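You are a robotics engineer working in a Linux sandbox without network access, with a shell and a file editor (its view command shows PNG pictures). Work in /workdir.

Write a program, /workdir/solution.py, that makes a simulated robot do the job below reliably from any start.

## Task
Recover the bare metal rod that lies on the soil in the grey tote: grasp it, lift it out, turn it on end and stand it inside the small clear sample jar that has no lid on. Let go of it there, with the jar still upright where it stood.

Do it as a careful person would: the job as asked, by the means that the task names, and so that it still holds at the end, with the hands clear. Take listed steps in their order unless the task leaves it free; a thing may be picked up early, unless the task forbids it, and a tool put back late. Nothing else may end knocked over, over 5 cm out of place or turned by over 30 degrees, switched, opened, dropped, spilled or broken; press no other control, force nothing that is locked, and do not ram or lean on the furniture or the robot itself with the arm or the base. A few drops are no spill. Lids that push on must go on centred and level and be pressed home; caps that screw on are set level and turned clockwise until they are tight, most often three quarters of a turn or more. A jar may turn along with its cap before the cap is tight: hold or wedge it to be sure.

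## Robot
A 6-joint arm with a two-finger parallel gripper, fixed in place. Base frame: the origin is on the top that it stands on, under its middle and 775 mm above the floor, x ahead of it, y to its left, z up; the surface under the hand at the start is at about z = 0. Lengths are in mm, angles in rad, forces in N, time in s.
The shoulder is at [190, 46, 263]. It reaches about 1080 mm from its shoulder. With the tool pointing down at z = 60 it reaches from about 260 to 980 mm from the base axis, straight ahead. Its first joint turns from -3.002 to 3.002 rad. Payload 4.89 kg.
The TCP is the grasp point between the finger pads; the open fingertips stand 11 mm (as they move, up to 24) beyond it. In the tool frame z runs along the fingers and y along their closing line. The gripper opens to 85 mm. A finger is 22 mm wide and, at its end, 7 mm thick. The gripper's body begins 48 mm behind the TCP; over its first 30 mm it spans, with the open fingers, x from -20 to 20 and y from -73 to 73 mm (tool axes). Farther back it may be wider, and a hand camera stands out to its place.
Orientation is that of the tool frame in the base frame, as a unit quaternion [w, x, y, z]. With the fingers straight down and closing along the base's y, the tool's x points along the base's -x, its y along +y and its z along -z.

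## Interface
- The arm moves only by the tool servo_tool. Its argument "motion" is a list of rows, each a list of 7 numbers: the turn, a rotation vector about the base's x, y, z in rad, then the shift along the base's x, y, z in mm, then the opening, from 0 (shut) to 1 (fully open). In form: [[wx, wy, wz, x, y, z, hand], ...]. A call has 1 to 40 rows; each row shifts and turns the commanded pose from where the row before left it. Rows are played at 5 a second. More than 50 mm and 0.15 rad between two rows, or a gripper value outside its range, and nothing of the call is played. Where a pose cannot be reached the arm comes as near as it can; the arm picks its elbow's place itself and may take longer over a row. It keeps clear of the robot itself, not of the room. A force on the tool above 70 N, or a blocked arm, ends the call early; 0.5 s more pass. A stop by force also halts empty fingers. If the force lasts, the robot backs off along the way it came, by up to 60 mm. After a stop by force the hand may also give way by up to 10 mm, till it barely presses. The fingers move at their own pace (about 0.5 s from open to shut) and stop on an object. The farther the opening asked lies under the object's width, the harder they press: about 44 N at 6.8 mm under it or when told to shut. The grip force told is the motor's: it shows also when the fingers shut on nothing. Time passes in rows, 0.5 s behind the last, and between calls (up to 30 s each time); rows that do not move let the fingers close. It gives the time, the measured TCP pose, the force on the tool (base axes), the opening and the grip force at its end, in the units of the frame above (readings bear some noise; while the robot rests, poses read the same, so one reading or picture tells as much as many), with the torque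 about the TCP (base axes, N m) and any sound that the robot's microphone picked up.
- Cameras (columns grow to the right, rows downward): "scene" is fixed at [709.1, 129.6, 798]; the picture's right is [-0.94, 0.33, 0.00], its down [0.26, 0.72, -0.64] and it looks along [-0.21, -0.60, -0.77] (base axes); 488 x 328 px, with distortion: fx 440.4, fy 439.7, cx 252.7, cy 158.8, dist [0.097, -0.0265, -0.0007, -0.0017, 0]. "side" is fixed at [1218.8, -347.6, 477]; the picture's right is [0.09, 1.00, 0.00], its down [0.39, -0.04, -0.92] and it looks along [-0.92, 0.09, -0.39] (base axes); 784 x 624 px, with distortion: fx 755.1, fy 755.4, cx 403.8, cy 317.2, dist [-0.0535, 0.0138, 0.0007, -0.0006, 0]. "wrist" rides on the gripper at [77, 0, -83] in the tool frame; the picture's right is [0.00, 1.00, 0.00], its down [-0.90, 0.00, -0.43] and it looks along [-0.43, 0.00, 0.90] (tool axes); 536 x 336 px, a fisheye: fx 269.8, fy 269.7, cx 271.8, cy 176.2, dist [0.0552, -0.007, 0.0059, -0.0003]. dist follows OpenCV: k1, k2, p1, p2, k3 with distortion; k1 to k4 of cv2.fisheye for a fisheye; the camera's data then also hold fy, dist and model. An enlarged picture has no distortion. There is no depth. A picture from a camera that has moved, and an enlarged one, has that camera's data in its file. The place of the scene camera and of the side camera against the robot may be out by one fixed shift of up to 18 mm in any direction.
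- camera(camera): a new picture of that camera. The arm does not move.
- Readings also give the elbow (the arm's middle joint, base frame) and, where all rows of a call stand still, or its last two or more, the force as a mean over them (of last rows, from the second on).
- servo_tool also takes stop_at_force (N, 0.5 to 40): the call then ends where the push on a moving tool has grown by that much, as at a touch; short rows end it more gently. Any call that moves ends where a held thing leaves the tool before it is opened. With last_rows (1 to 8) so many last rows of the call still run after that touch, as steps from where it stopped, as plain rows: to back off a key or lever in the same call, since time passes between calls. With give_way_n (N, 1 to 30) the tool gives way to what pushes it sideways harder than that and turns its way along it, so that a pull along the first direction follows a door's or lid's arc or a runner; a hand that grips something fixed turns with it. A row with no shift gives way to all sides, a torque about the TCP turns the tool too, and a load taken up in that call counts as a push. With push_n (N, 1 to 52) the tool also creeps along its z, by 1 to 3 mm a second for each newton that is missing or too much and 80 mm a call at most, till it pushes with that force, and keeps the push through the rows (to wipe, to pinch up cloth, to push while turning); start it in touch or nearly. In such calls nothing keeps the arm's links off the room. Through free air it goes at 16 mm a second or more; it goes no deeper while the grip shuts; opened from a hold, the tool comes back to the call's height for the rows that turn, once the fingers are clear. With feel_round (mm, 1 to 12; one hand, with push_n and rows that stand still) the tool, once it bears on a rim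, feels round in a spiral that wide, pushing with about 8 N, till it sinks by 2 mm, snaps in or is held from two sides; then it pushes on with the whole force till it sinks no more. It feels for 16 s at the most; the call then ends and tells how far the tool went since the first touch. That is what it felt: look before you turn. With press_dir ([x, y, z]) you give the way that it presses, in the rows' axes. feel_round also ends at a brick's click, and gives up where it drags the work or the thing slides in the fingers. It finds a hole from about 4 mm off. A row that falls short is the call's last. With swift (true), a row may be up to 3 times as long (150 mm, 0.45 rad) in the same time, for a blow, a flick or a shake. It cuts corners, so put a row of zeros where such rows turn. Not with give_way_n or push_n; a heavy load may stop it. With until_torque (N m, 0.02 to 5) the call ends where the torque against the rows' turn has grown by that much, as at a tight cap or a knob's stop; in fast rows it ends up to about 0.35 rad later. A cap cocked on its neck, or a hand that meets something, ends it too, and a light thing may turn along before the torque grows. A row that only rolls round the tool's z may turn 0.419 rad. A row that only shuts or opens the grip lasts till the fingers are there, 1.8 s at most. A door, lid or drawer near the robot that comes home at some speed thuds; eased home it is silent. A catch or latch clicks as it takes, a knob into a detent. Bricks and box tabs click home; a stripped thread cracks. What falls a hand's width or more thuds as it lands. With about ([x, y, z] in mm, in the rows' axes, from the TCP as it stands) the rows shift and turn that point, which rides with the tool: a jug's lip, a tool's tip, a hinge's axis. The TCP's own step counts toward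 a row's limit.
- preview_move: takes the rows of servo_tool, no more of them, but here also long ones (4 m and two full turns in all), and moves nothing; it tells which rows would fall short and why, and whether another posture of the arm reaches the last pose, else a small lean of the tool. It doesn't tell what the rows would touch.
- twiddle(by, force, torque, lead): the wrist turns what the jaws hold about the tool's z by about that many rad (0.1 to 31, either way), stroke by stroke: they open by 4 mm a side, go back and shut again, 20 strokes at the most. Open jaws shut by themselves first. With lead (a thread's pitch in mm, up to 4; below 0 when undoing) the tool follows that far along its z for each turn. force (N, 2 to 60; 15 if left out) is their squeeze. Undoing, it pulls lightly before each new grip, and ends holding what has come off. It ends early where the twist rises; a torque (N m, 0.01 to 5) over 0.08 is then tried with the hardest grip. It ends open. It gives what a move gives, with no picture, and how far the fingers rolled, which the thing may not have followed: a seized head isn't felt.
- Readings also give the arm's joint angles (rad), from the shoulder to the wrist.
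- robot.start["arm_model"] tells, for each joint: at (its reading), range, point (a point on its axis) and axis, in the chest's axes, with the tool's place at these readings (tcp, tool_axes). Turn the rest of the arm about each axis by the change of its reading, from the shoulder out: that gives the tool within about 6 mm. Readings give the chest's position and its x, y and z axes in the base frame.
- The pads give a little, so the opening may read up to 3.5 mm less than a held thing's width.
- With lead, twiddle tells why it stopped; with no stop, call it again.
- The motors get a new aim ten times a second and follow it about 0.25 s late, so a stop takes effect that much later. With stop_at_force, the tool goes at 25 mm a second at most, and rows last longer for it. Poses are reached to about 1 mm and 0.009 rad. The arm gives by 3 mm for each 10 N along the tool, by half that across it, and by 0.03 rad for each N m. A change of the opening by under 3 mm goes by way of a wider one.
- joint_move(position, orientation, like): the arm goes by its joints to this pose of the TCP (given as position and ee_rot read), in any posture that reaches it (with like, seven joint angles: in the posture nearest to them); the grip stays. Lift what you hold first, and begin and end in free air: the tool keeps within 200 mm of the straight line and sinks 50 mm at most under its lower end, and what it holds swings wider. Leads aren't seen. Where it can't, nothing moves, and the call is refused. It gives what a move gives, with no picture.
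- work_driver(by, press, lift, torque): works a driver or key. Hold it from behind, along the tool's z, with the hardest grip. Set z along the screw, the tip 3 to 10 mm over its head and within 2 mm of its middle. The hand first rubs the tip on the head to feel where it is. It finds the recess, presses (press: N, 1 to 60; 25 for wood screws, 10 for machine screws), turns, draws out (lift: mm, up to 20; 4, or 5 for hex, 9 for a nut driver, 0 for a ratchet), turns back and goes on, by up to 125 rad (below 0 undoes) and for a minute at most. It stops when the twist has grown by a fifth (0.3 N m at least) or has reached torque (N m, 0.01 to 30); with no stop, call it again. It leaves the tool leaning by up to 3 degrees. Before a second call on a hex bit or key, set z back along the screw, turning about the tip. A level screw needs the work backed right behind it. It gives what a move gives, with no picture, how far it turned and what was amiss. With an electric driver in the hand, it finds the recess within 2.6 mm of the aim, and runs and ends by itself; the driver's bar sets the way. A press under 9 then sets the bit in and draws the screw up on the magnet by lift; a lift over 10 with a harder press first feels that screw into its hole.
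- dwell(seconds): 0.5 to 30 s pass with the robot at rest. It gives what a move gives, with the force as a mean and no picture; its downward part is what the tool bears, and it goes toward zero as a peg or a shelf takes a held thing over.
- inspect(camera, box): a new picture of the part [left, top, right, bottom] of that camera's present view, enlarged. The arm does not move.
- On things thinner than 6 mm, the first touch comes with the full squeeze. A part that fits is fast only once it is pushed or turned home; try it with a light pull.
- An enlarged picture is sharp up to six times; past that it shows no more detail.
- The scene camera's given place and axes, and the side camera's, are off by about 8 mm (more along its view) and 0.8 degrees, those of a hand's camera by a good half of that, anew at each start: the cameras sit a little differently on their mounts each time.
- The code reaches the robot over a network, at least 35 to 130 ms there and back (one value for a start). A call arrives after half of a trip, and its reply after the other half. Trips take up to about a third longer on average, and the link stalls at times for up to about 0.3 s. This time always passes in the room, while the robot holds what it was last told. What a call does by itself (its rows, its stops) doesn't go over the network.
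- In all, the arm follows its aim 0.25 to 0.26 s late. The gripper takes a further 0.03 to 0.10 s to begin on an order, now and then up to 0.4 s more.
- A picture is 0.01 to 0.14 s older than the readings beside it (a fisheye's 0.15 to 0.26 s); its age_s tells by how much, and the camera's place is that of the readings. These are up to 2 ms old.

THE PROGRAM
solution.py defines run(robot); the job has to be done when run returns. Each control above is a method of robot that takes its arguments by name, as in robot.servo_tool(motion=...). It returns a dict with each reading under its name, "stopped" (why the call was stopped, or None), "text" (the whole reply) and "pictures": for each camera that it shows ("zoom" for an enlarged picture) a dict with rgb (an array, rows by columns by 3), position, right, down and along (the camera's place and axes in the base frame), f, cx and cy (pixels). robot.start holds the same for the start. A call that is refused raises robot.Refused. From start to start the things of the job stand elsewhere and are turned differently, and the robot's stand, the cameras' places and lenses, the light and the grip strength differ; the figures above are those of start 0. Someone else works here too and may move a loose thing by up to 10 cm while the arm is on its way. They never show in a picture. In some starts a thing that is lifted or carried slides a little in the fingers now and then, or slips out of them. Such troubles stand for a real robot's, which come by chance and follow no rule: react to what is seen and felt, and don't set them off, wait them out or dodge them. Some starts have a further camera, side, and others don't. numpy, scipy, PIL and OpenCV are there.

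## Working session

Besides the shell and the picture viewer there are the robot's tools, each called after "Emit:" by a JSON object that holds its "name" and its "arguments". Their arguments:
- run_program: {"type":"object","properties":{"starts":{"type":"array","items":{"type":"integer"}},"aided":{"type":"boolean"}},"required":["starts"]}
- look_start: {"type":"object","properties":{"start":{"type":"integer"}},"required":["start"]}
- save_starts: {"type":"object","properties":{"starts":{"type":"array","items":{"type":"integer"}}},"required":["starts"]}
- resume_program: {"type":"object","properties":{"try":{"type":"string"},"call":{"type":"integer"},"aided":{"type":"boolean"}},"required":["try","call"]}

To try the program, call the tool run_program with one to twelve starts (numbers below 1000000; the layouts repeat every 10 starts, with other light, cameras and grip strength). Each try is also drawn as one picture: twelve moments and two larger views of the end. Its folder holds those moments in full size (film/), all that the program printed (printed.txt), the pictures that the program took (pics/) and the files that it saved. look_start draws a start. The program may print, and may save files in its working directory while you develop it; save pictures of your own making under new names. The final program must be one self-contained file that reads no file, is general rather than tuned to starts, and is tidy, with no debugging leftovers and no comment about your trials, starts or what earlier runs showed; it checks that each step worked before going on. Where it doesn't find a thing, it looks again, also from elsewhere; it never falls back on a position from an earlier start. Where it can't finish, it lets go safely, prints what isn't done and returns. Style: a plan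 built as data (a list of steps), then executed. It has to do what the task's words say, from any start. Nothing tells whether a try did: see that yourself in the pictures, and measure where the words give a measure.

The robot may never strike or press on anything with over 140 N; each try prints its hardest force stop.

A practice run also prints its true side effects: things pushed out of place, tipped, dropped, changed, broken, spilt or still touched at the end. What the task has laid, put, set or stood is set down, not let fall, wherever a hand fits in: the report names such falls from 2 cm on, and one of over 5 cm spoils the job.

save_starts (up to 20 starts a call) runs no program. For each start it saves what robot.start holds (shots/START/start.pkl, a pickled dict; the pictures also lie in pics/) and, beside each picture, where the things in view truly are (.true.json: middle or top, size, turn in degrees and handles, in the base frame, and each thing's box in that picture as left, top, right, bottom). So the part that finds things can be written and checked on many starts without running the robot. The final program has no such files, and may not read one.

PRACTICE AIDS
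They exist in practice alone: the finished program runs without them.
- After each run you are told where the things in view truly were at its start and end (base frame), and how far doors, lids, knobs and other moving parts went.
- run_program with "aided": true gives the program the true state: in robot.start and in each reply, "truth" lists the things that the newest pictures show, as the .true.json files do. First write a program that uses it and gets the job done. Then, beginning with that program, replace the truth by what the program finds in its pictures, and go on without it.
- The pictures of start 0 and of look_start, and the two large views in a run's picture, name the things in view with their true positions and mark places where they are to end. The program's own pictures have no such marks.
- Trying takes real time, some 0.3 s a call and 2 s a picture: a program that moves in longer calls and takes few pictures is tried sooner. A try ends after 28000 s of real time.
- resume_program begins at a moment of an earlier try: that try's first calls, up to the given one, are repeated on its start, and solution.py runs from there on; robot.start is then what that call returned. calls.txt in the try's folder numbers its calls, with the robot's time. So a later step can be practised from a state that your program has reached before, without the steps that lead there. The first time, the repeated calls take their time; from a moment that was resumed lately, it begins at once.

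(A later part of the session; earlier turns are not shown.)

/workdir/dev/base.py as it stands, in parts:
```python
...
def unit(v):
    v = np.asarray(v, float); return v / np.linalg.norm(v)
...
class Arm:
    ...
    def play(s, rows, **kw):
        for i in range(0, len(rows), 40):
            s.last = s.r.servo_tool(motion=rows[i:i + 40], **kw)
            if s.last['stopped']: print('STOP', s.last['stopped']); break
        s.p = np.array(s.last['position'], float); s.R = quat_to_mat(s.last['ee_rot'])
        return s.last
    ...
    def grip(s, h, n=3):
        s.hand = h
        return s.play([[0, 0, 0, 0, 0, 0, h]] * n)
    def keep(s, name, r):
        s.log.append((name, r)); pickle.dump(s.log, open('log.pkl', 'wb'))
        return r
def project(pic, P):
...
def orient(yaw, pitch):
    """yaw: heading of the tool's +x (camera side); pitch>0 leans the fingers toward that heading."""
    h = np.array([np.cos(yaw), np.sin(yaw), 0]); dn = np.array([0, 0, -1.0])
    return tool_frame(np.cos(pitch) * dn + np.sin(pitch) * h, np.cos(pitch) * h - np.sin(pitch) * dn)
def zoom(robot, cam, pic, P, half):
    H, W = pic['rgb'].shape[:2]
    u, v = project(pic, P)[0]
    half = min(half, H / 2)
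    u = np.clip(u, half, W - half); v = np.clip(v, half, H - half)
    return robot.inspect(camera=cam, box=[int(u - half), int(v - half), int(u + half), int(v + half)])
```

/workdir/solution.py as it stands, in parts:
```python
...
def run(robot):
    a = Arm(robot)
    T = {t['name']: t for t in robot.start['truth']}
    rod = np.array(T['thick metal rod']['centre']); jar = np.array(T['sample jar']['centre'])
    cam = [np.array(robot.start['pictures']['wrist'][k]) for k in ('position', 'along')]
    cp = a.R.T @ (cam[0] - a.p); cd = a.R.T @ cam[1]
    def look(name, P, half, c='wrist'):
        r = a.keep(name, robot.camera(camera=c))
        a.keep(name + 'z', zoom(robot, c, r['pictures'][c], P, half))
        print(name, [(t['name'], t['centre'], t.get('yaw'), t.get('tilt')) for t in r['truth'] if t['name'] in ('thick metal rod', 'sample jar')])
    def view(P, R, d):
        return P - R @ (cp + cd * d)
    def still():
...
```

```bash
cd /workdir; grep -v -E "^(chest|elbow|joints allow|ee_rot|joint angles)" runs/003_start5/printed.txt | cut -c1-210 | head -95
```

```text
go [ 472.3 -469.1  257.3] -> [471.0, -470.4, 258.8] rot err 0.0029 [0.2, -1.0, -0.1] [-0.01, -0.02, 0.01] 85.5 [-1.129, 0.241, 0.0, 1.99, 2.656, 1.421, -0.314] t 3.6
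   still [471.6, -470.0, 258.4] [0.207, 0.373, 0.9, -0.085] [-0.8, 0.0, -0.4] [0.0, 0.01, -0.04]
   still [471.6, -470.0, 258.4] [0.207, 0.373, 0.9, -0.085] [0.4, -1.3, 0.4] [0.04, -0.01, -0.01]
jar0 [('thick metal rod', [690.0, -169.0, 82.0], 17.0, 88), ('sample jar', [579.0, -577.0, 47.0], 89.0, 0)]
go [ 515.  -583.6  233.8] -> [514.3, -583.3, 231.3] rot err 0.0047 [-0.8, -0.1, -0.5] [0.0, 0.01, -0.04] 85.5 [-1.154, 0.604, 0.0, 1.358, 2.021, 1.382, -1.267] t 8.4
   still [514.5, -583.2, 231.6] [0.098, -0.059, 0.993, 0.006] [-0.6, -0.4, -0.3] [-0.01, -0.02, 0.01]
   still [514.4, -583.1, 231.6] [0.098, -0.059, 0.993, 0.006] [0.3, 0.1, 0.2] [-0.06, -0.01, -0.02]
jar1 [('thick metal rod', [690.0, -169.0, 82.0], 17.0, 88), ('sample jar', [579.0, -577.0, 47.0], 89.0, 0)]
go [ 587.1 -513.2  233.8] -> [586.2, -511.9, 233.4] rot err 0.0015 [-0.8, 0.0, 0.4] [0.01, 0.03, 0.01] 85.5 [-0.908, 0.588, 0.0, 1.403, 2.138, 1.712, 0.766] t 14.7
   still [586.1, -512.2, 233.7] [0.067, 0.742, 0.663, -0.075] [0.6, -0.1, -0.4] [-0.02, 0.01, 0.0]
   still [586.1, -512.2, 233.7] [0.067, 0.742, 0.663, -0.075] [0.6, -0.1, 0.5] [0.01, -0.02, 0.04]
jar2 [('thick metal rod', [690.0, -169.0, 82.0], 17.0, 88), ('sample jar', [579.0, -577.0, 47.0], 89.0, 0)]
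go [ 546.8 -543.7  209.8] -> [546.8, -544.0, 210.4] rot err 0.0062 [0.9, -0.2, -0.1] [-0.01, -0.03, 0.0] 85.5 [-1.04, 0.569, 0.0, 1.517, 2.281, 1.525, -0.25] t 19.4
   still [547.2, -543.8, 210.2] [0.091, 0.382, 0.919, -0.041] [-0.3, -0.5, -0.3] [-0.02, -0.01, 0.0]
   still [547.2, -543.9, 210.2] [0.091, 0.382, 0.919, -0.041] [0.4, -0.1, 0.1] [0.02, 0.0, 0.0]
jar3 [('thick metal rod', [690.0, -169.0, 82.0], 17.0, 88), ('sample jar', [579.0, -577.0, 47.0], 89.0, 0)]
go [ 547.2 -543.9  260.2] -> [548.0, -543.3, 259.6] rot err 0.0 [1.1, 0.3, 0.0] [0.01, -0.01, 0.0] 85.5 [-1.038, 0.518, 0.0, 1.459, 2.175, 1.525, -0.246] t 22.8
go [ 644.6 -122.2  295.9] -> [645.8, -125.5, 296.4] rot err 0.0088 [0.9, 0.7, -0.5] [0.05, 0.01, -0.01] 85.5 [-0.44, 0.271, 0.0, 1.649, 1.927, 1.566, 0.342] t 25.9
   still [645.8, -125.5, 296.4] [0.003, 0.381, 0.925, 0.003] [0.6, 0.6, -0.8] [0.01, 0.0, 0.04]
   still [645.8, -125.5, 296.4] [0.003, 0.381, 0.925, 0.003] [0.3, 0.6, -0.1] [0.04, -0.04, 0.01]
rod0 [('thick metal rod', [690.0, -169.0, 82.0], 17.0, 88), ('sample jar', [579.0, -577.0, 47.0], 89.0, 0)]
go [ 661.  -201.7  250.8] -> [660.2, -198.3, 250.5] rot err 0.0079 [-0.2, 0.1, 1.5] [0.02, 0.03, 0.01] 85.5 [-0.532, 0.389, 0.0, 1.613, 2.002, 1.571, -1.407] t 31.8
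go [ 685.1 -156.   216.6] -> [685.8, -154.9, 215.6] rot err 0.0084 [1.1, 0.0, 0.4] [0.01, -0.02, -0.03] 85.5 [-0.363, 0.424, 0.0, 1.749, 2.361, 1.806, -2.244] t 34.2
   still [685.7, -155.0, 215.5] [0.088, 0.792, -0.591, 0.121] [-0.8, 0.7, -0.1] [-0.03, 0.05, -0.01]
   still [685.7, -155.0, 215.5] [0.088, 0.792, -0.591, 0.121] [0.7, 0.3, -0.6] [-0.02, -0.04, 0.02]
rod1 [('thick metal rod', [690.0, -169.0, 82.0], 17.0, 88), ('sample jar', [579.0, -577.0, 47.0], 89.0, 0)]
go [ 674.3 -117.8  139.1] -> [673.5, -119.4, 139.0] rot err 0.0043 [0.3, 0.1, -0.4] [0.03, -0.03, -0.04] 41.7 [-0.162, 0.637, 0.0, 1.957, 3.012, 2.253, -2.183] t 38.3
   still [673.7, -119.5, 138.7] [0.228, 0.743, -0.549, 0.307] [-0.2, -0.2, 0.0] [-0.01, 0.04, -0.01]
   still [673.7, -119.5, 138.7] [0.228, 0.743, -0.549, 0.307] [0.3, -0.1, -0.2] [0.01, -0.01, 0.02]
rod2 [('thick metal rod', [690.0, -169.0, 82.0], 17.0, 88), ('sample jar', [579.0, -577.0, 47.0], 89.0, 0)]
go [ 674.3 -117.8  109.1] -> [673.5, -117.7, 110.6] rot err 0.0019 [-0.1, -0.2, -0.8] [-0.02, -0.02, 0.0] 41.7 [-0.159, 0.7, 0.0, 1.955, 3.07, 2.258, -2.178] t 41.6
   still [673.4, -117.8, 110.6] [0.228, 0.743, -0.549, 0.307] [-0.6, -0.6, -0.5] [0.0, -0.03, 0.0]
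   still [673.3, -117.7, 110.6] [0.228, 0.743, -0.549, 0.307] [-0.2, 0.1, 0.3] [0.01, 0.05, 0.03]
empty [-0.1, 0.7, 0.8] [0.01, 0.02, 0.03]
STOP stopped in row 8: the force on the tool changed by as much as was asked; the commanded pose now lies on the row's line, as far along as the tool got
go [ 674.3 -117.8   81.1] -> [674.2, -116.2, 90.3] rot err 0.0019 [0.3, -0.6, -0.5] [-0.01, -0.01, 0.0] 41.7 [-0.155, 0.747, 0.0, 1.948, 3.105, 2.258, -2.175] t 48.7
t: 48.7
position: [674.2, -116.2, 90.3]
force: [0.3, -0.6, -0.5]
wrist_torque: [-0.01, -0.01, 0.0]
width: 41.7
finger_force: 0.0
stopped in row 8: the force on the tool changed by as much as was asked; the commanded pose now lies on the row's line, as far along as the tool got
   still [675.2, -116.6, 90.8] [0.228, 0.743, -0.549, 0.307] [-0.6, -0.7, -0.2] [0.03, -0.03, -0.02]
   still [675.2, -116.7, 90.8] [0.228, 0.743, -0.549, 0.307] [-0.2, 0.0, -0.1] [0.0, -0.03, -0.01]
touch at [0.86266442 1.06973307 1.72893219]
go [ 675.2 -116.7   92.8] -> [675.2, -116.4, 93.0] rot err 0.0019 [0.0, -0.8, 0.0] [0.01, 0.03, 0.01] 41.7 [-0.155, 0.742, 0.0, 1.944, 3.1, 2.258, -2.176] t 51.7
   still [675.2, -116.4, 93.1] [0.228, 0.743, -0.549, 0.307] [-0.4, 1.0, 0.0] [0.0, 0.02, -0.02]
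   still [675.2, -116.4, 93.1] [0.228, 0.743, -0.549, 0.307] [-0.3, 0.4, -0.2] [0.0, -0.03, -0.02]
touch [('thick metal rod', [690.0, -169.0, 82.0], 18.0, 88), ('sample jar', [579.0, -577.0, 47.0], 89.0, 0)]
touchs [('thick metal rod', [690.0, -169.0, 82.0], 18.0, 88), ('sample jar', [579.0, -577.0, 47.0], 89.0, 0)]
STOP stopped in row 1: the force on the tool passed its limit at 70 N (the readings are from after the stop); the commanded pose is now the measured one
t: 55.4
position: [676.2, -115.7, 93.0]
force: [0.1, -1.1, -0.4]
mean force: [2.34, -0.22, -1.33]
wrist_torque: [0.0, 0.02, -0.02]
width: 24.4
finger_force: 0.1
stops so far: 1, the hardest at 70 N
stopped in row 1: the force on the tool passed its limit at 70 N (the readings are from after the stop); the commanded pose is now the measured one
grip [('thick metal rod', [692.0, -169.0, 82.0], 16.0, 89), ('sample jar', [579.0, -577.0, 47.0], 89.0, 0)]
go [ 676.2 -115.7  133. ] -> [674.2, -114.1, 133.3] rot err 0.0043 [-0.4, 0.0, -0.1] [0.07, 0.0, 0.01] 17.9 [-0.152, 0.649, 0.0, 1.955, 3.014, 2.258, -2.171] t 57.1
held [-0.5, -0.5, -1.0] [0.09, 0.02, 0.0] 17.9 30.7
lift [('thick metal rod', [690.0, -167.0, 120.0], 16.0, 89), ('sample jar', [579.0, -577.0, 47.0], 89.0, 0)]
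lifts [('thick metal rod', [690.0, -167.0, 120.0], 16.0, 89), ('sample jar', [579.0, -577.0, 47.0], 89.0, 0)]
go [ 674.2 -114.1  263.3] -> [675.3, -114.8, 264.1] rot err 0.0068 [-0.2, 0.1, -1.2] [0.08, 0.02, 0.0] 17.9 [-0.152, 0.4, 0.0, 1.89, 2.693, 2.26, -2.161] t 62.0
go [ 675.3 -114.8  264.1] -> [676.4, -115.8, 264.5] rot err 0.01 [-0.2, -0.9, -1.4] [-0.07, 0.02, -0.05] 18.3 [-0.585, 0.635, 0.0, 1.216, 1.201, 1.101, -2.615] t 65.4
upright [0.2, 0.2, -1.1] [0.06, 0.0, -0.02] 18.3 31.1
up [('thick metal rod', [673.0, -104.0, 209.0], 72.0, 179), ('sample jar', [579.0, -577.0, 47.0], 89.0, 0)]
go [ 574.  -572.   256.1] -> [573.5, -571.1, 254.1] rot err 0.0082 [0.1, 1.2, -1.6] [0.01, 0.0, -0.02] 18.3 [-1.084, 0.555, 0.0, 1.773, 3.093, 1.351, -0.215] t 73.5
   still [573.4, -571.1, 254.3] [0.357, 0.351, 0.854, -0.144] [0.3, 0.5, -1.1] [0.02, -0.01, 0.01]
   still [573.4, -571.1, 254.2] [0.357, 0.351, 0.854, -0.144] [-0.2, -0.4, -1.0] [-0.01, -0.01, 0.01]
hover0 [('thick metal rod', [583.0, -580.0, 199.0], -79.0, 179), ('sample jar', [579.0, -577.0, 47.0], 89.0, 0)]
go [ 574.  -572.   226.1] -> [573.5, -572.9, 226.4] rot err 0.0022 [-0.5, 0.1, 0.5] [0.04, -0.02, -0.02] 18.3 [-1.08, 0.604, 0.0, 1.778, 3.143, 1.365, -0.213] t 77.0
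   still [573.5, -572.9, 226.3] [0.353, 0.353, 0.854, -0.147] [0.0, -0.1, -0.7] [0.02, 0.0, -0.01]
   still [573.5, -572.9, 226.3] [0.353, 0.353, 0.854, -0.147] [0.1, 0.5, -0.8] [0.0, 0.0, -0.02]
hover [('thick metal rod', [582.0, -582.0, 171.0], -80.0, 179), ('sample jar', [579.0, -577.0, 47.0], 89.0, 0)]
hovers [('thick metal rod', [582.0, -582.0, 171.0], -80.0, 179), ('sample jar', [579.0, -577.0, 47.0], 89.0, 0)]
STOP stopped in row 23: the force on the tool changed by as much as was asked; the commanded pose now lies on the row's line, as far along as the tool got
go [ 574.  -572.   101.1] -> [573.6, -572.3, 124.2] rot err 0.004 [-0.5, -0.5, -0.6] [-0.02, 0.0, 0.02] 18.3 [-1.08, 0.799, 0.0, 1.789, 3.351, 1.367, -0.213] t 85.1
t: 85.1
position: [573.6, -572.3, 124.2]
force: [-0.5, -0.5, -0.6]
wrist_torque: [-0.02, 0.0, 0.02]
width: 18.3
finger_force: 30.8
stops so far: 1, the hardest at 70 N
stopped in row 23: the force on the tool changed by as much as was asked; the commanded pose now lies on the row's line, as far along as the tool got
   still [573.5, -572.3, 124.1] [0.353, 0.353, 0.854, -0.148] [0.4, -0.3, 0.4] [-0.01, -0.02, 0.0]
   still [573.5, -572.3, 124.2] [0.353, 0.353, 0.854, -0.147] [-0.6, -0.8, -0.1] [0.01, 0.01, 0.03]
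in [('thick metal rod', [583.0, -581.0, 69.0], -80.0, 179), ('sample jar', [579.0, -577.0, 47.0], 89.0, 0)]
ins [('thick metal rod', [583.0, -581.0, 69.0], -80.0, 179), ('sample jar', [579.0, -577.0, 47.0], 89.0, 0)]
t: 89.5
position: [573.5, -572.3, 124.1]
```

View /workdir/runs/003_start5/film.png

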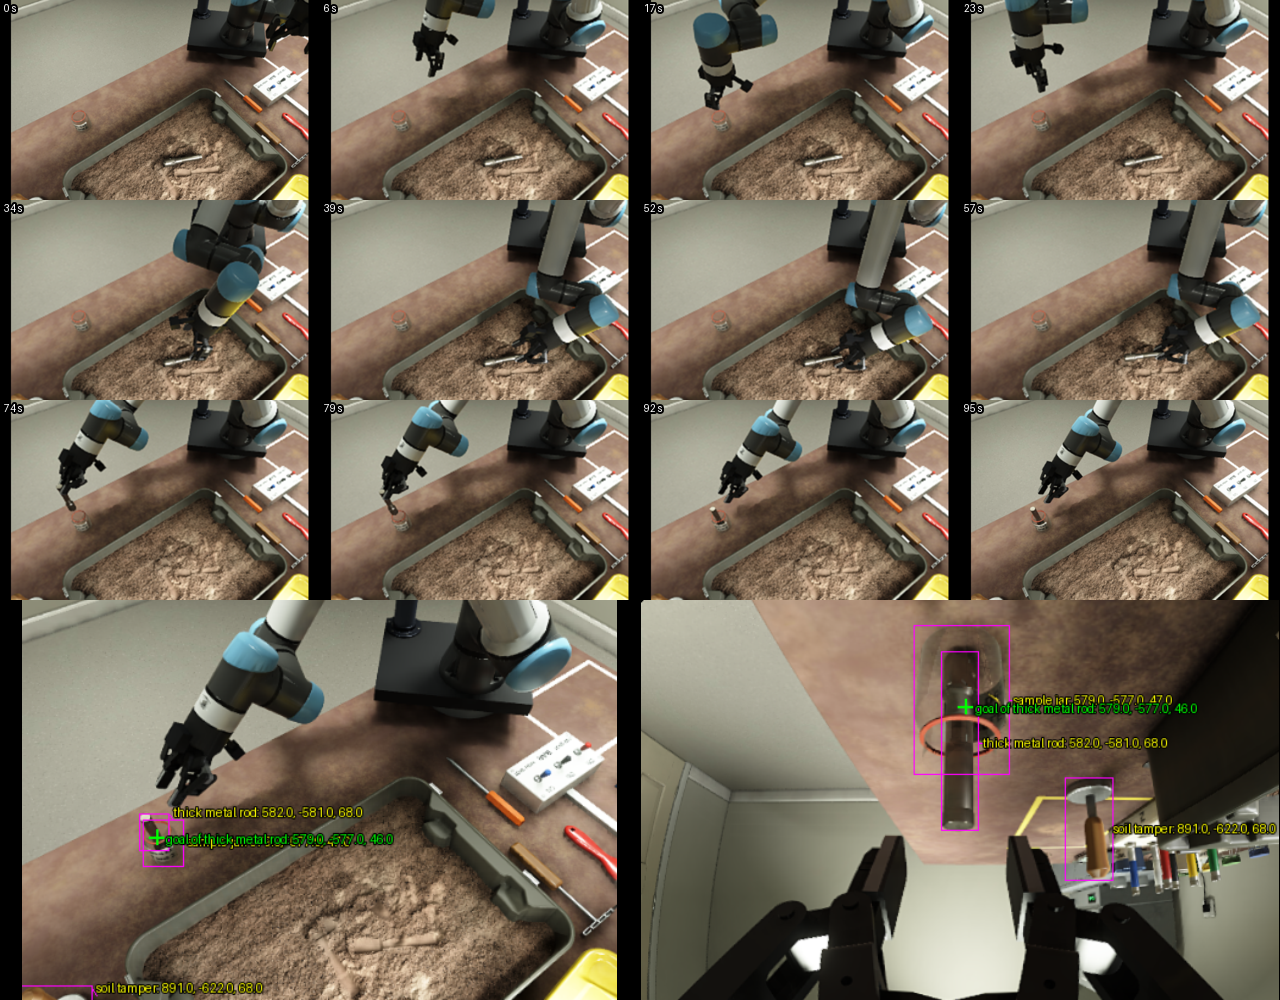

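```bash
cd /workdir; cat > dev/mont.py <<'E'
import pickle,sys,cv2,numpy as np
def pics(run):
    L=pickle.load(open(run+'/log.pkl','rb'))
    return {n:list(r['pictures'].values())[0] for n,r in L if r.get('pictures')}, dict(L)
def mont(ims,cols,size,out='/workdir/pics/m.png',labels=None):
    T=[]
    for i,im in enumerate(ims):
        s=min(size[0]/im.shape[1],size[1]/im.shape[0]); im=cv2.resize(im,None,fx=s,fy=s,interpolation=cv2.INTER_AREA)
        t=np.zeros((size[1],size[0],3),np.uint8); t[:im.shape[0],:im.shape[1]]=im[:size[1],:size[0]]
        if labels: cv2.putText(t,str(labels[i]),(3,13),0,0.45,(255,255,0),1)
        T.append(t)
    while len(T)%cols: T.append(np.zeros_like(T[0]))
    cv2.imwrite(out,np.vstack([np.hstack(T[i:i+cols]) for i in range(0,len(T),cols)])[:,:,::-1])
if __name__=='__main__':
    P,_=pics(sys.argv[1]); n=sys.argv[3:]
    mont([P[k]['rgb'] for k in n],int(sys.argv[2]),(400,400),labels=n)
E
python3 dev/mont.py runs/003_start5 4 rod2z touchz touchsz gripz liftz liftsz upz hover0z hoverz hoversz inz insz
```

```text
(no output)
```

View /workdir/pics/m.png

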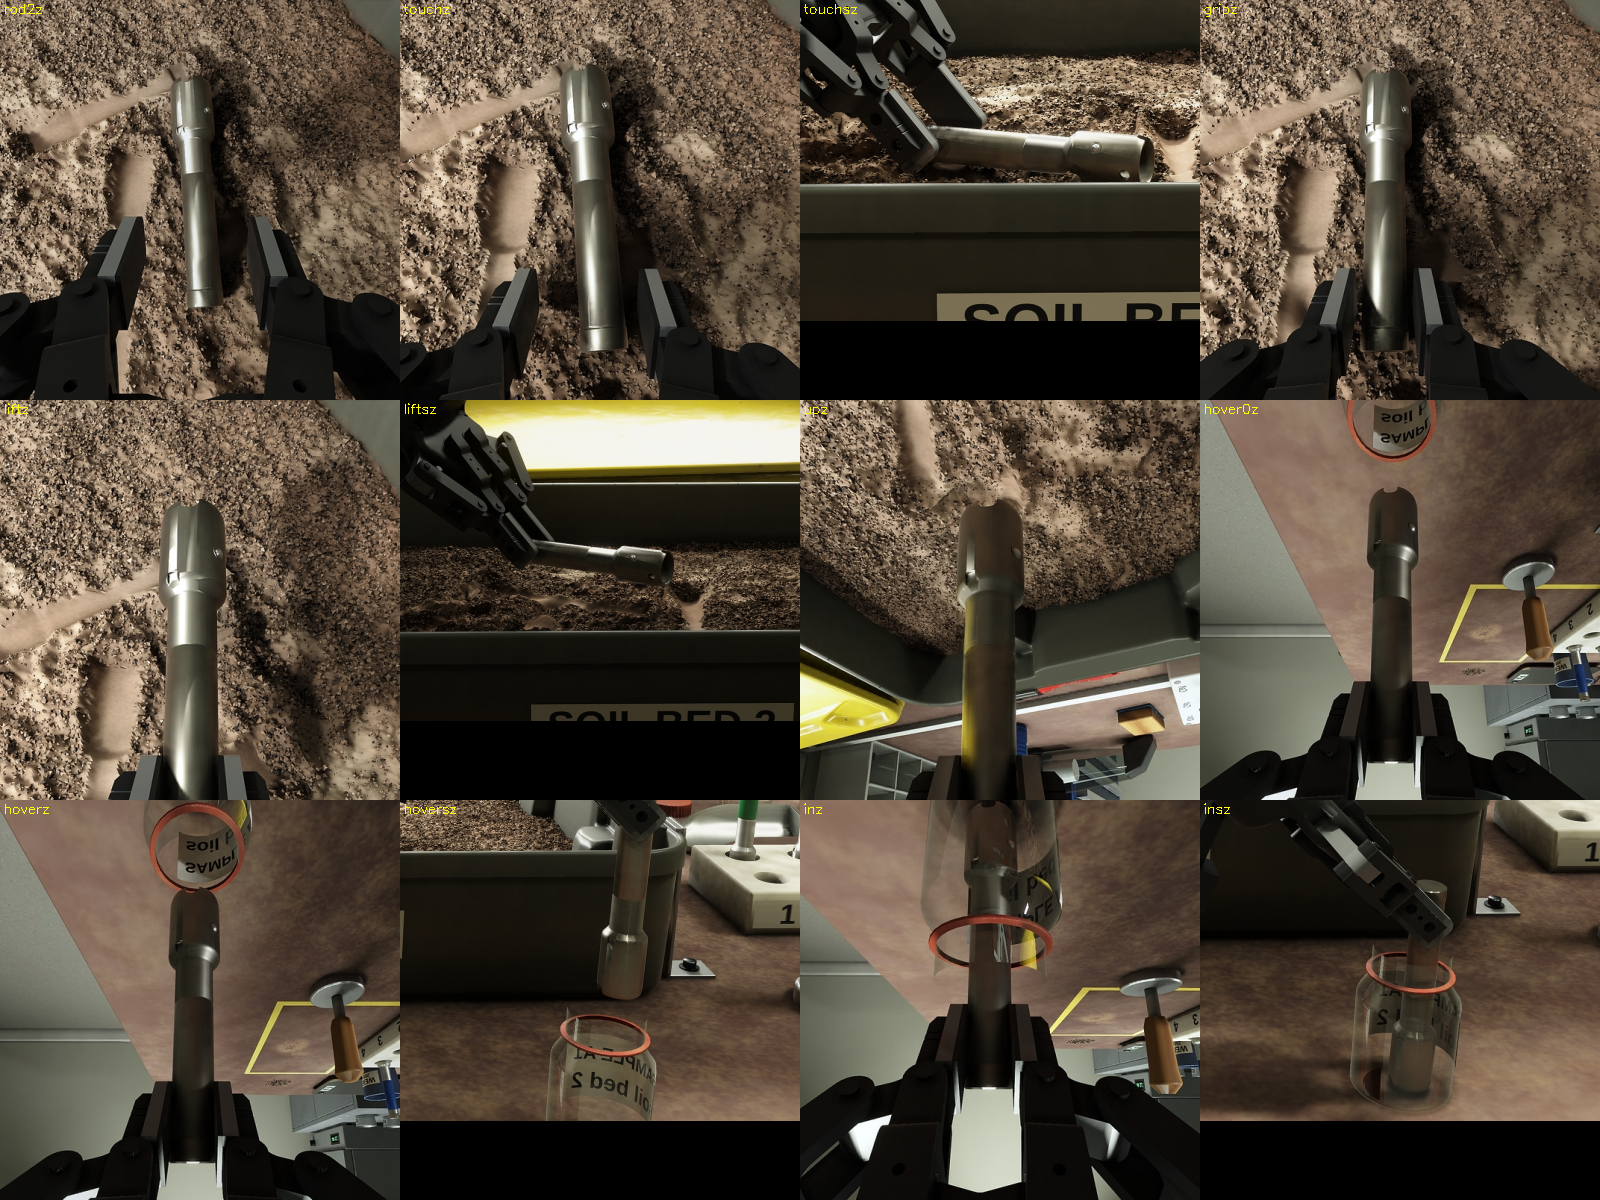

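```bash
cd /workdir
cat > dev/v1.py <<'E'
import sys; sys.path.insert(0,'/workdir/dev')
from base import *; from mont import *
from scipy.optimize import least_squares
def sample(img,pic,P):
    uv=project(pic,P.reshape(-1,3)).astype(np.float32).reshape(P.shape[:-1]+(2,))
    return cv2.remap(img,uv[...,0],uv[...,1],cv2.INTER_LINEAR,borderValue=np.nan)
def redness(pic):
    c=pic['rgb'].astype(np.float32)
    return (c[...,0]-c[...,1])/(c[...,0]+c[...,1]+12)
def ring_points(pic,c,r,span):
    a=np.linspace(0,2*np.pi,72,endpoint=False); e=np.column_stack([np.cos(a),np.sin(a),0*a])
    d=np.arange(-span,span+.01,0.1)
    P=c+e[:,None,:]*(r+d)[None,:,None]
    v=sample(cv2.GaussianBlur(redness(pic),(0,0),0.8),pic,P)
    out=[];W=[]
    for i in range(72):
        p=v[i]
        if np.isnan(p).any(): continue
        k=np.argmax(p); bg=np.percentile(p,25); h=(p[k]+bg)/2
        if p[k]-bg<0.08: continue
        lo=k;hi=k
        while lo>0 and p[lo]>h: lo-=1
        while hi<len(p)-1 and p[hi]>h: hi+=1
        if lo==0 or hi==len(p)-1: continue
        out.append(c+e[i]*(r+(d[lo]+d[hi])/2)); W.append(d[hi]-d[lo])
    return project(pic,np.array(out)),np.array(W)
def rays(pic,uv):
    return np.outer((uv[:,0]-pic['cx'])/pic['f'],pic['right'])+np.outer((uv[:,1]-pic['cy'])/pic['f'],pic['down'])+pic['along']
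if __name__=='__main__':
    P,L=pics(sys.argv[1]); jar=[t for t in L['jar0']['truth'] if t['name']=='sample jar'][0]['centre']
    obs=[]
    for n in ['jar0z','jar1z','jar2z','jar3z','hoverz']:
        pic=P[n]; c=np.array([jar[0],jar[1],82.]); r=24.5
        for span in (12,8,6):
            uv,W=ring_points(pic,c,r,span); D=rays(pic,uv); o=pic['position']
            Q=o+D*((82-o[2])/D[:,2])[:,None]
            s=least_squares(lambda x:np.hypot(Q[:,0]-x[0],Q[:,1]-x[1])-x[2],[c[0],c[1],r],loss='soft_l1',f_scale=0.2)
            c[:2]=s.x[:2]; r=s.x[2]
        print(n,len(uv),np.round(s.x,2),'rms',np.round(np.median(np.abs(s.fun)),3),'w',np.median(W))
        obs.append((pic,D))
    def res(x,obs):
        out=[]
        for pic,D in obs:
            A=np.column_stack([pic['right'],pic['down'],pic['along']])
            o=pic['position']+A@x[4:7]; D2=D@(A@Rot.from_rotvec(x[7:10]).as_matrix()@A.T).T
            Q=o+D2*((x[2]-o[2])/D2[:,2])[:,None]
            out.append((np.hypot(Q[:,0]-x[0],Q[:,1]-x[1])-x[3])/0.5)
        return np.concatenate(out+[x[4:7]/5,x[7:10]/0.008])
    for ob in (obs[:4],obs):
        s=least_squares(res,[jar[0],jar[1],82,24.5,0,0,0,0,0,0],args=(ob,),loss='soft_l1',x_scale=[1]*7+[.002]*3)
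        print(np.round(s.x[:7],2),np.round(s.x[7:],4),'med',np.median(np.abs(s.fun))*0.5, np.round(np.sqrt(np.diag(np.linalg.inv(s.jac.T@s.jac))),4))
E
python3 dev/v1.py runs/003_start5
```

```text
jar0z 72 [ 566.47 -569.55   22.14] rms 0.221 w 3.099999999999989
jar1z 72 [ 568.54 -581.83   22.73] rms 0.201 w 2.499999999999991
jar2z 72 [ 576.65 -566.89   22.86] rms 0.177 w 3.1999999999999886
jar3z 72 [ 569.26 -572.24   22.57] rms 0.397 w 3.099999999999989
hoverz 57 [ 571.33 -574.16   22.06] rms 0.241 w 3.099999999999989
[ 578.53 -577.49   81.91   22.04    2.92    5.21   14.5 ] [-0.0101  0.0002 -0.0033] med 0.29278045723598023 [9.1000e-02 9.3800e-02 1.2858e+00 2.9160e-01 4.0970e-01 3.2340e-01
 3.6658e+00 3.0000e-03 1.6000e-03 6.0000e-03]
[ 578.56 -577.42   83.65   23.23    3.32    5.77   -1.17] [-0.0145 -0.0004 -0.0029] med 0.2729711687955074 [0.0933 0.0941 1.0097 0.093  0.3975 0.3125 0.4348 0.0023 0.0013 0.0019]
```

```bash
cd /workdir; python3 dev/mont.py runs/003_start5 4 jar0z jar1z jar2z jar3z jar0 jar3 rod0z rod1z
```

```text
(no output)
```

View /workdir/pics/m.png

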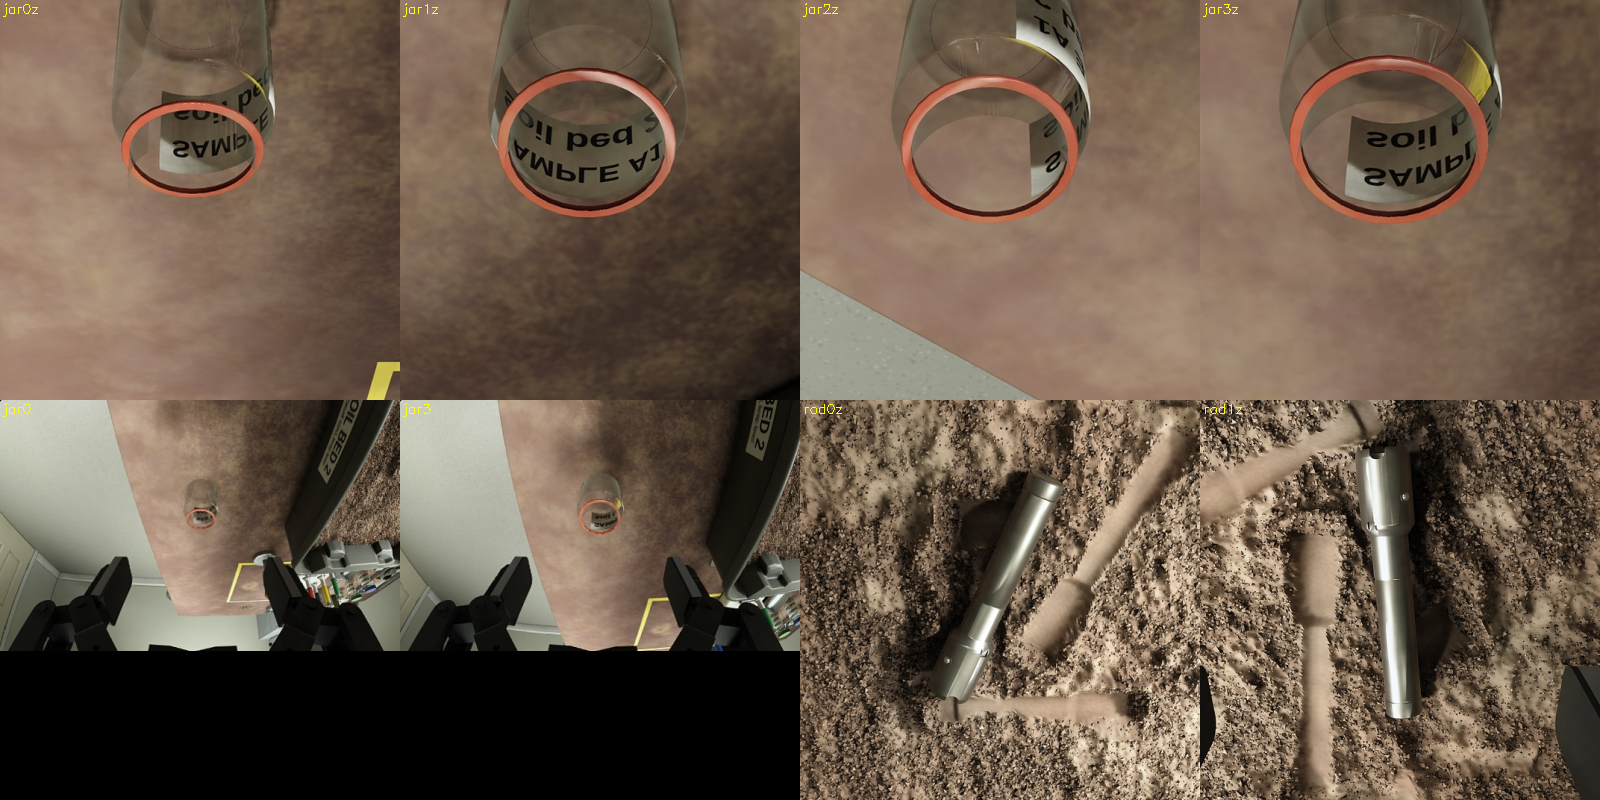

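```bash
cd /workdir; cat dev/base.py > solution.py; cat >> solution.py <<'E'

def run(robot):
    a = Arm(robot)
    T = {t['name']: t for t in robot.start['truth']}
    def upd(r):
        T.update({t['name']: t for t in r['truth']})
    rod = lambda: np.array(T['thick metal rod']['centre'])
    ring = lambda: np.array(T['sample jar']['centre']) + [0, 0, 36.5]
    def axis():
        t = T['thick metal rod']; y = np.radians(t['yaw']); k = np.radians(t['tilt'])
        return np.array([np.sin(y) * np.sin(k), -np.cos(y) * np.sin(k), np.cos(k)])
    def look(name, P, half, c='wrist'):
        r = a.keep(name, robot.camera(camera=c)); upd(r)
        a.keep(name + 'z', zoom(robot, c, r['pictures'][c], P(), half))
        print(name, [(t['centre'], t.get('yaw'), t.get('tilt')) for t in r['truth'] if t['name'] in ('thick metal rod', 'sample jar')], 'inhand', np.round(a.R.T @ (rod() - a.p), 1), np.round(a.R.T @ axis(), 2), r.get('width'))
    def go(p, R, **k):
        rows = a.rows(p, R, k.pop('step', 40), 0.12) + ([[0, 0, 0, 0, 0, 0, a.hand]] * 2 if not k else [])
        r = a.play(rows, **k); print('   go err', np.round(a.p - p, 1), round(np.linalg.norm(Rot.from_matrix(R @ a.R.T).as_rotvec()), 4), 't', r['t'], 'w', r['width'], r['finger_force'], r.get('mean force'), r['wrist_torque'])
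    def rolled(az, tilt, roll):
        return orient(az + np.pi, -tilt) @ Rot.from_rotvec([0, 0, roll]).as_matrix()
    az = np.arctan2(ring()[1], ring()[0])
    for i, (tilt, roll, d) in enumerate([(0.35, 0, 220), (0.35, -1.4, 110), (0.35, 1.4, 110)]):
        R = rolled(az, tilt, roll)
        go(ring() - R[:, 2] * d, R); look('jar%d' % i, ring, 50)
    R = rolled(az, 0.785, 0); go(ring() + [0, 0, 130] - 60 * unit([*ring()[:2], 0]), R); look('jar3', ring, 60)
    ra = np.arctan2(rod()[1], rod()[0])
    R = rolled(ra, 0.1, 0)
    go(rod() - R[:, 2] * 220, R); look('rod0', rod, 75)
    u = axis(); uy = np.arctan2(u[1], u[0])
    R = orient(uy - 1.0, 0); go(rod() - R[:, 2] * 180, R)
    R = Rot.from_rotvec(u * 0.4).as_matrix() @ orient(uy, 0.4)
    go(rod() - R[:, 2] * 130, R); look('rod1', rod, 105)
    G = np.array([-5.4, 0, 17.9])
    a.hand = 36 / 85
    for k in range(3):
        r0 = rod(); u = axis(); uy = np.arctan2(u[1], u[0]); R = orient(uy, np.pi / 4 + np.arcsin(u[2]))
        tcp = rod() - u * (64.5 - 20) - R @ G
        go(tcp + [0, 0, 50], R); look('rod2', rod, 125)
        if np.linalg.norm(rod() - r0) < 3: break
    go(tcp + [0, 0, 12], R)
    go(tcp, R, step=4, stop_at_force=4)
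    look('touch', rod, 140)
    for w in (30, 26, 22): r = a.grip(w / 85, 1)
    r = a.grip(0, 3); print('grip', r['width'], r['finger_force'], r['force'])
    tip = lambda: a.p + a.R @ np.array([40, 0, 60.0])
    go(a.p + [0, 0, 30], R, step=10); look('lift', tip, 130)
    go(a.p + [0, 0, 130], R, step=25); look('lift2', tip, 130)
    R = orient(uy, -np.pi / 4); go(a.p, R); look('up', tip, 130)
    R = orient(az + np.pi, -np.pi / 4)
    over = lambda h: ring() + [0, 0, 10 + 109 + h] - R @ G
    go(over(50) - 60 * unit([*ring()[:2], 0]), R, step=25); look('hover0', tip, 168)
    if a.last['width'] < 10: return
    go(over(15), R, step=25); look('hover', tip, 150)
    d = ring() - (rod() + axis() * 64.5); d[2] = 0
    go(a.p + d, R)
    go(a.p - [0, 0, 115], R, step=5, stop_at_force=3)
    look('in', ring, 168)
    r = a.grip(0.5, 4)
    go(a.p - a.R[:, 2] * 70, a.R, step=10)
    look('end', ring, 168)
    print(robot.preview_move(motion=[[0, 0, 0, 700, 0, 0, 1]])['text']); print({k:v for k,v in robot.preview_move(motion=[[0, 0, 0, 0, 0, 10, 1]]).items() if k!='truth'})
E
```

```text
(no output)
```

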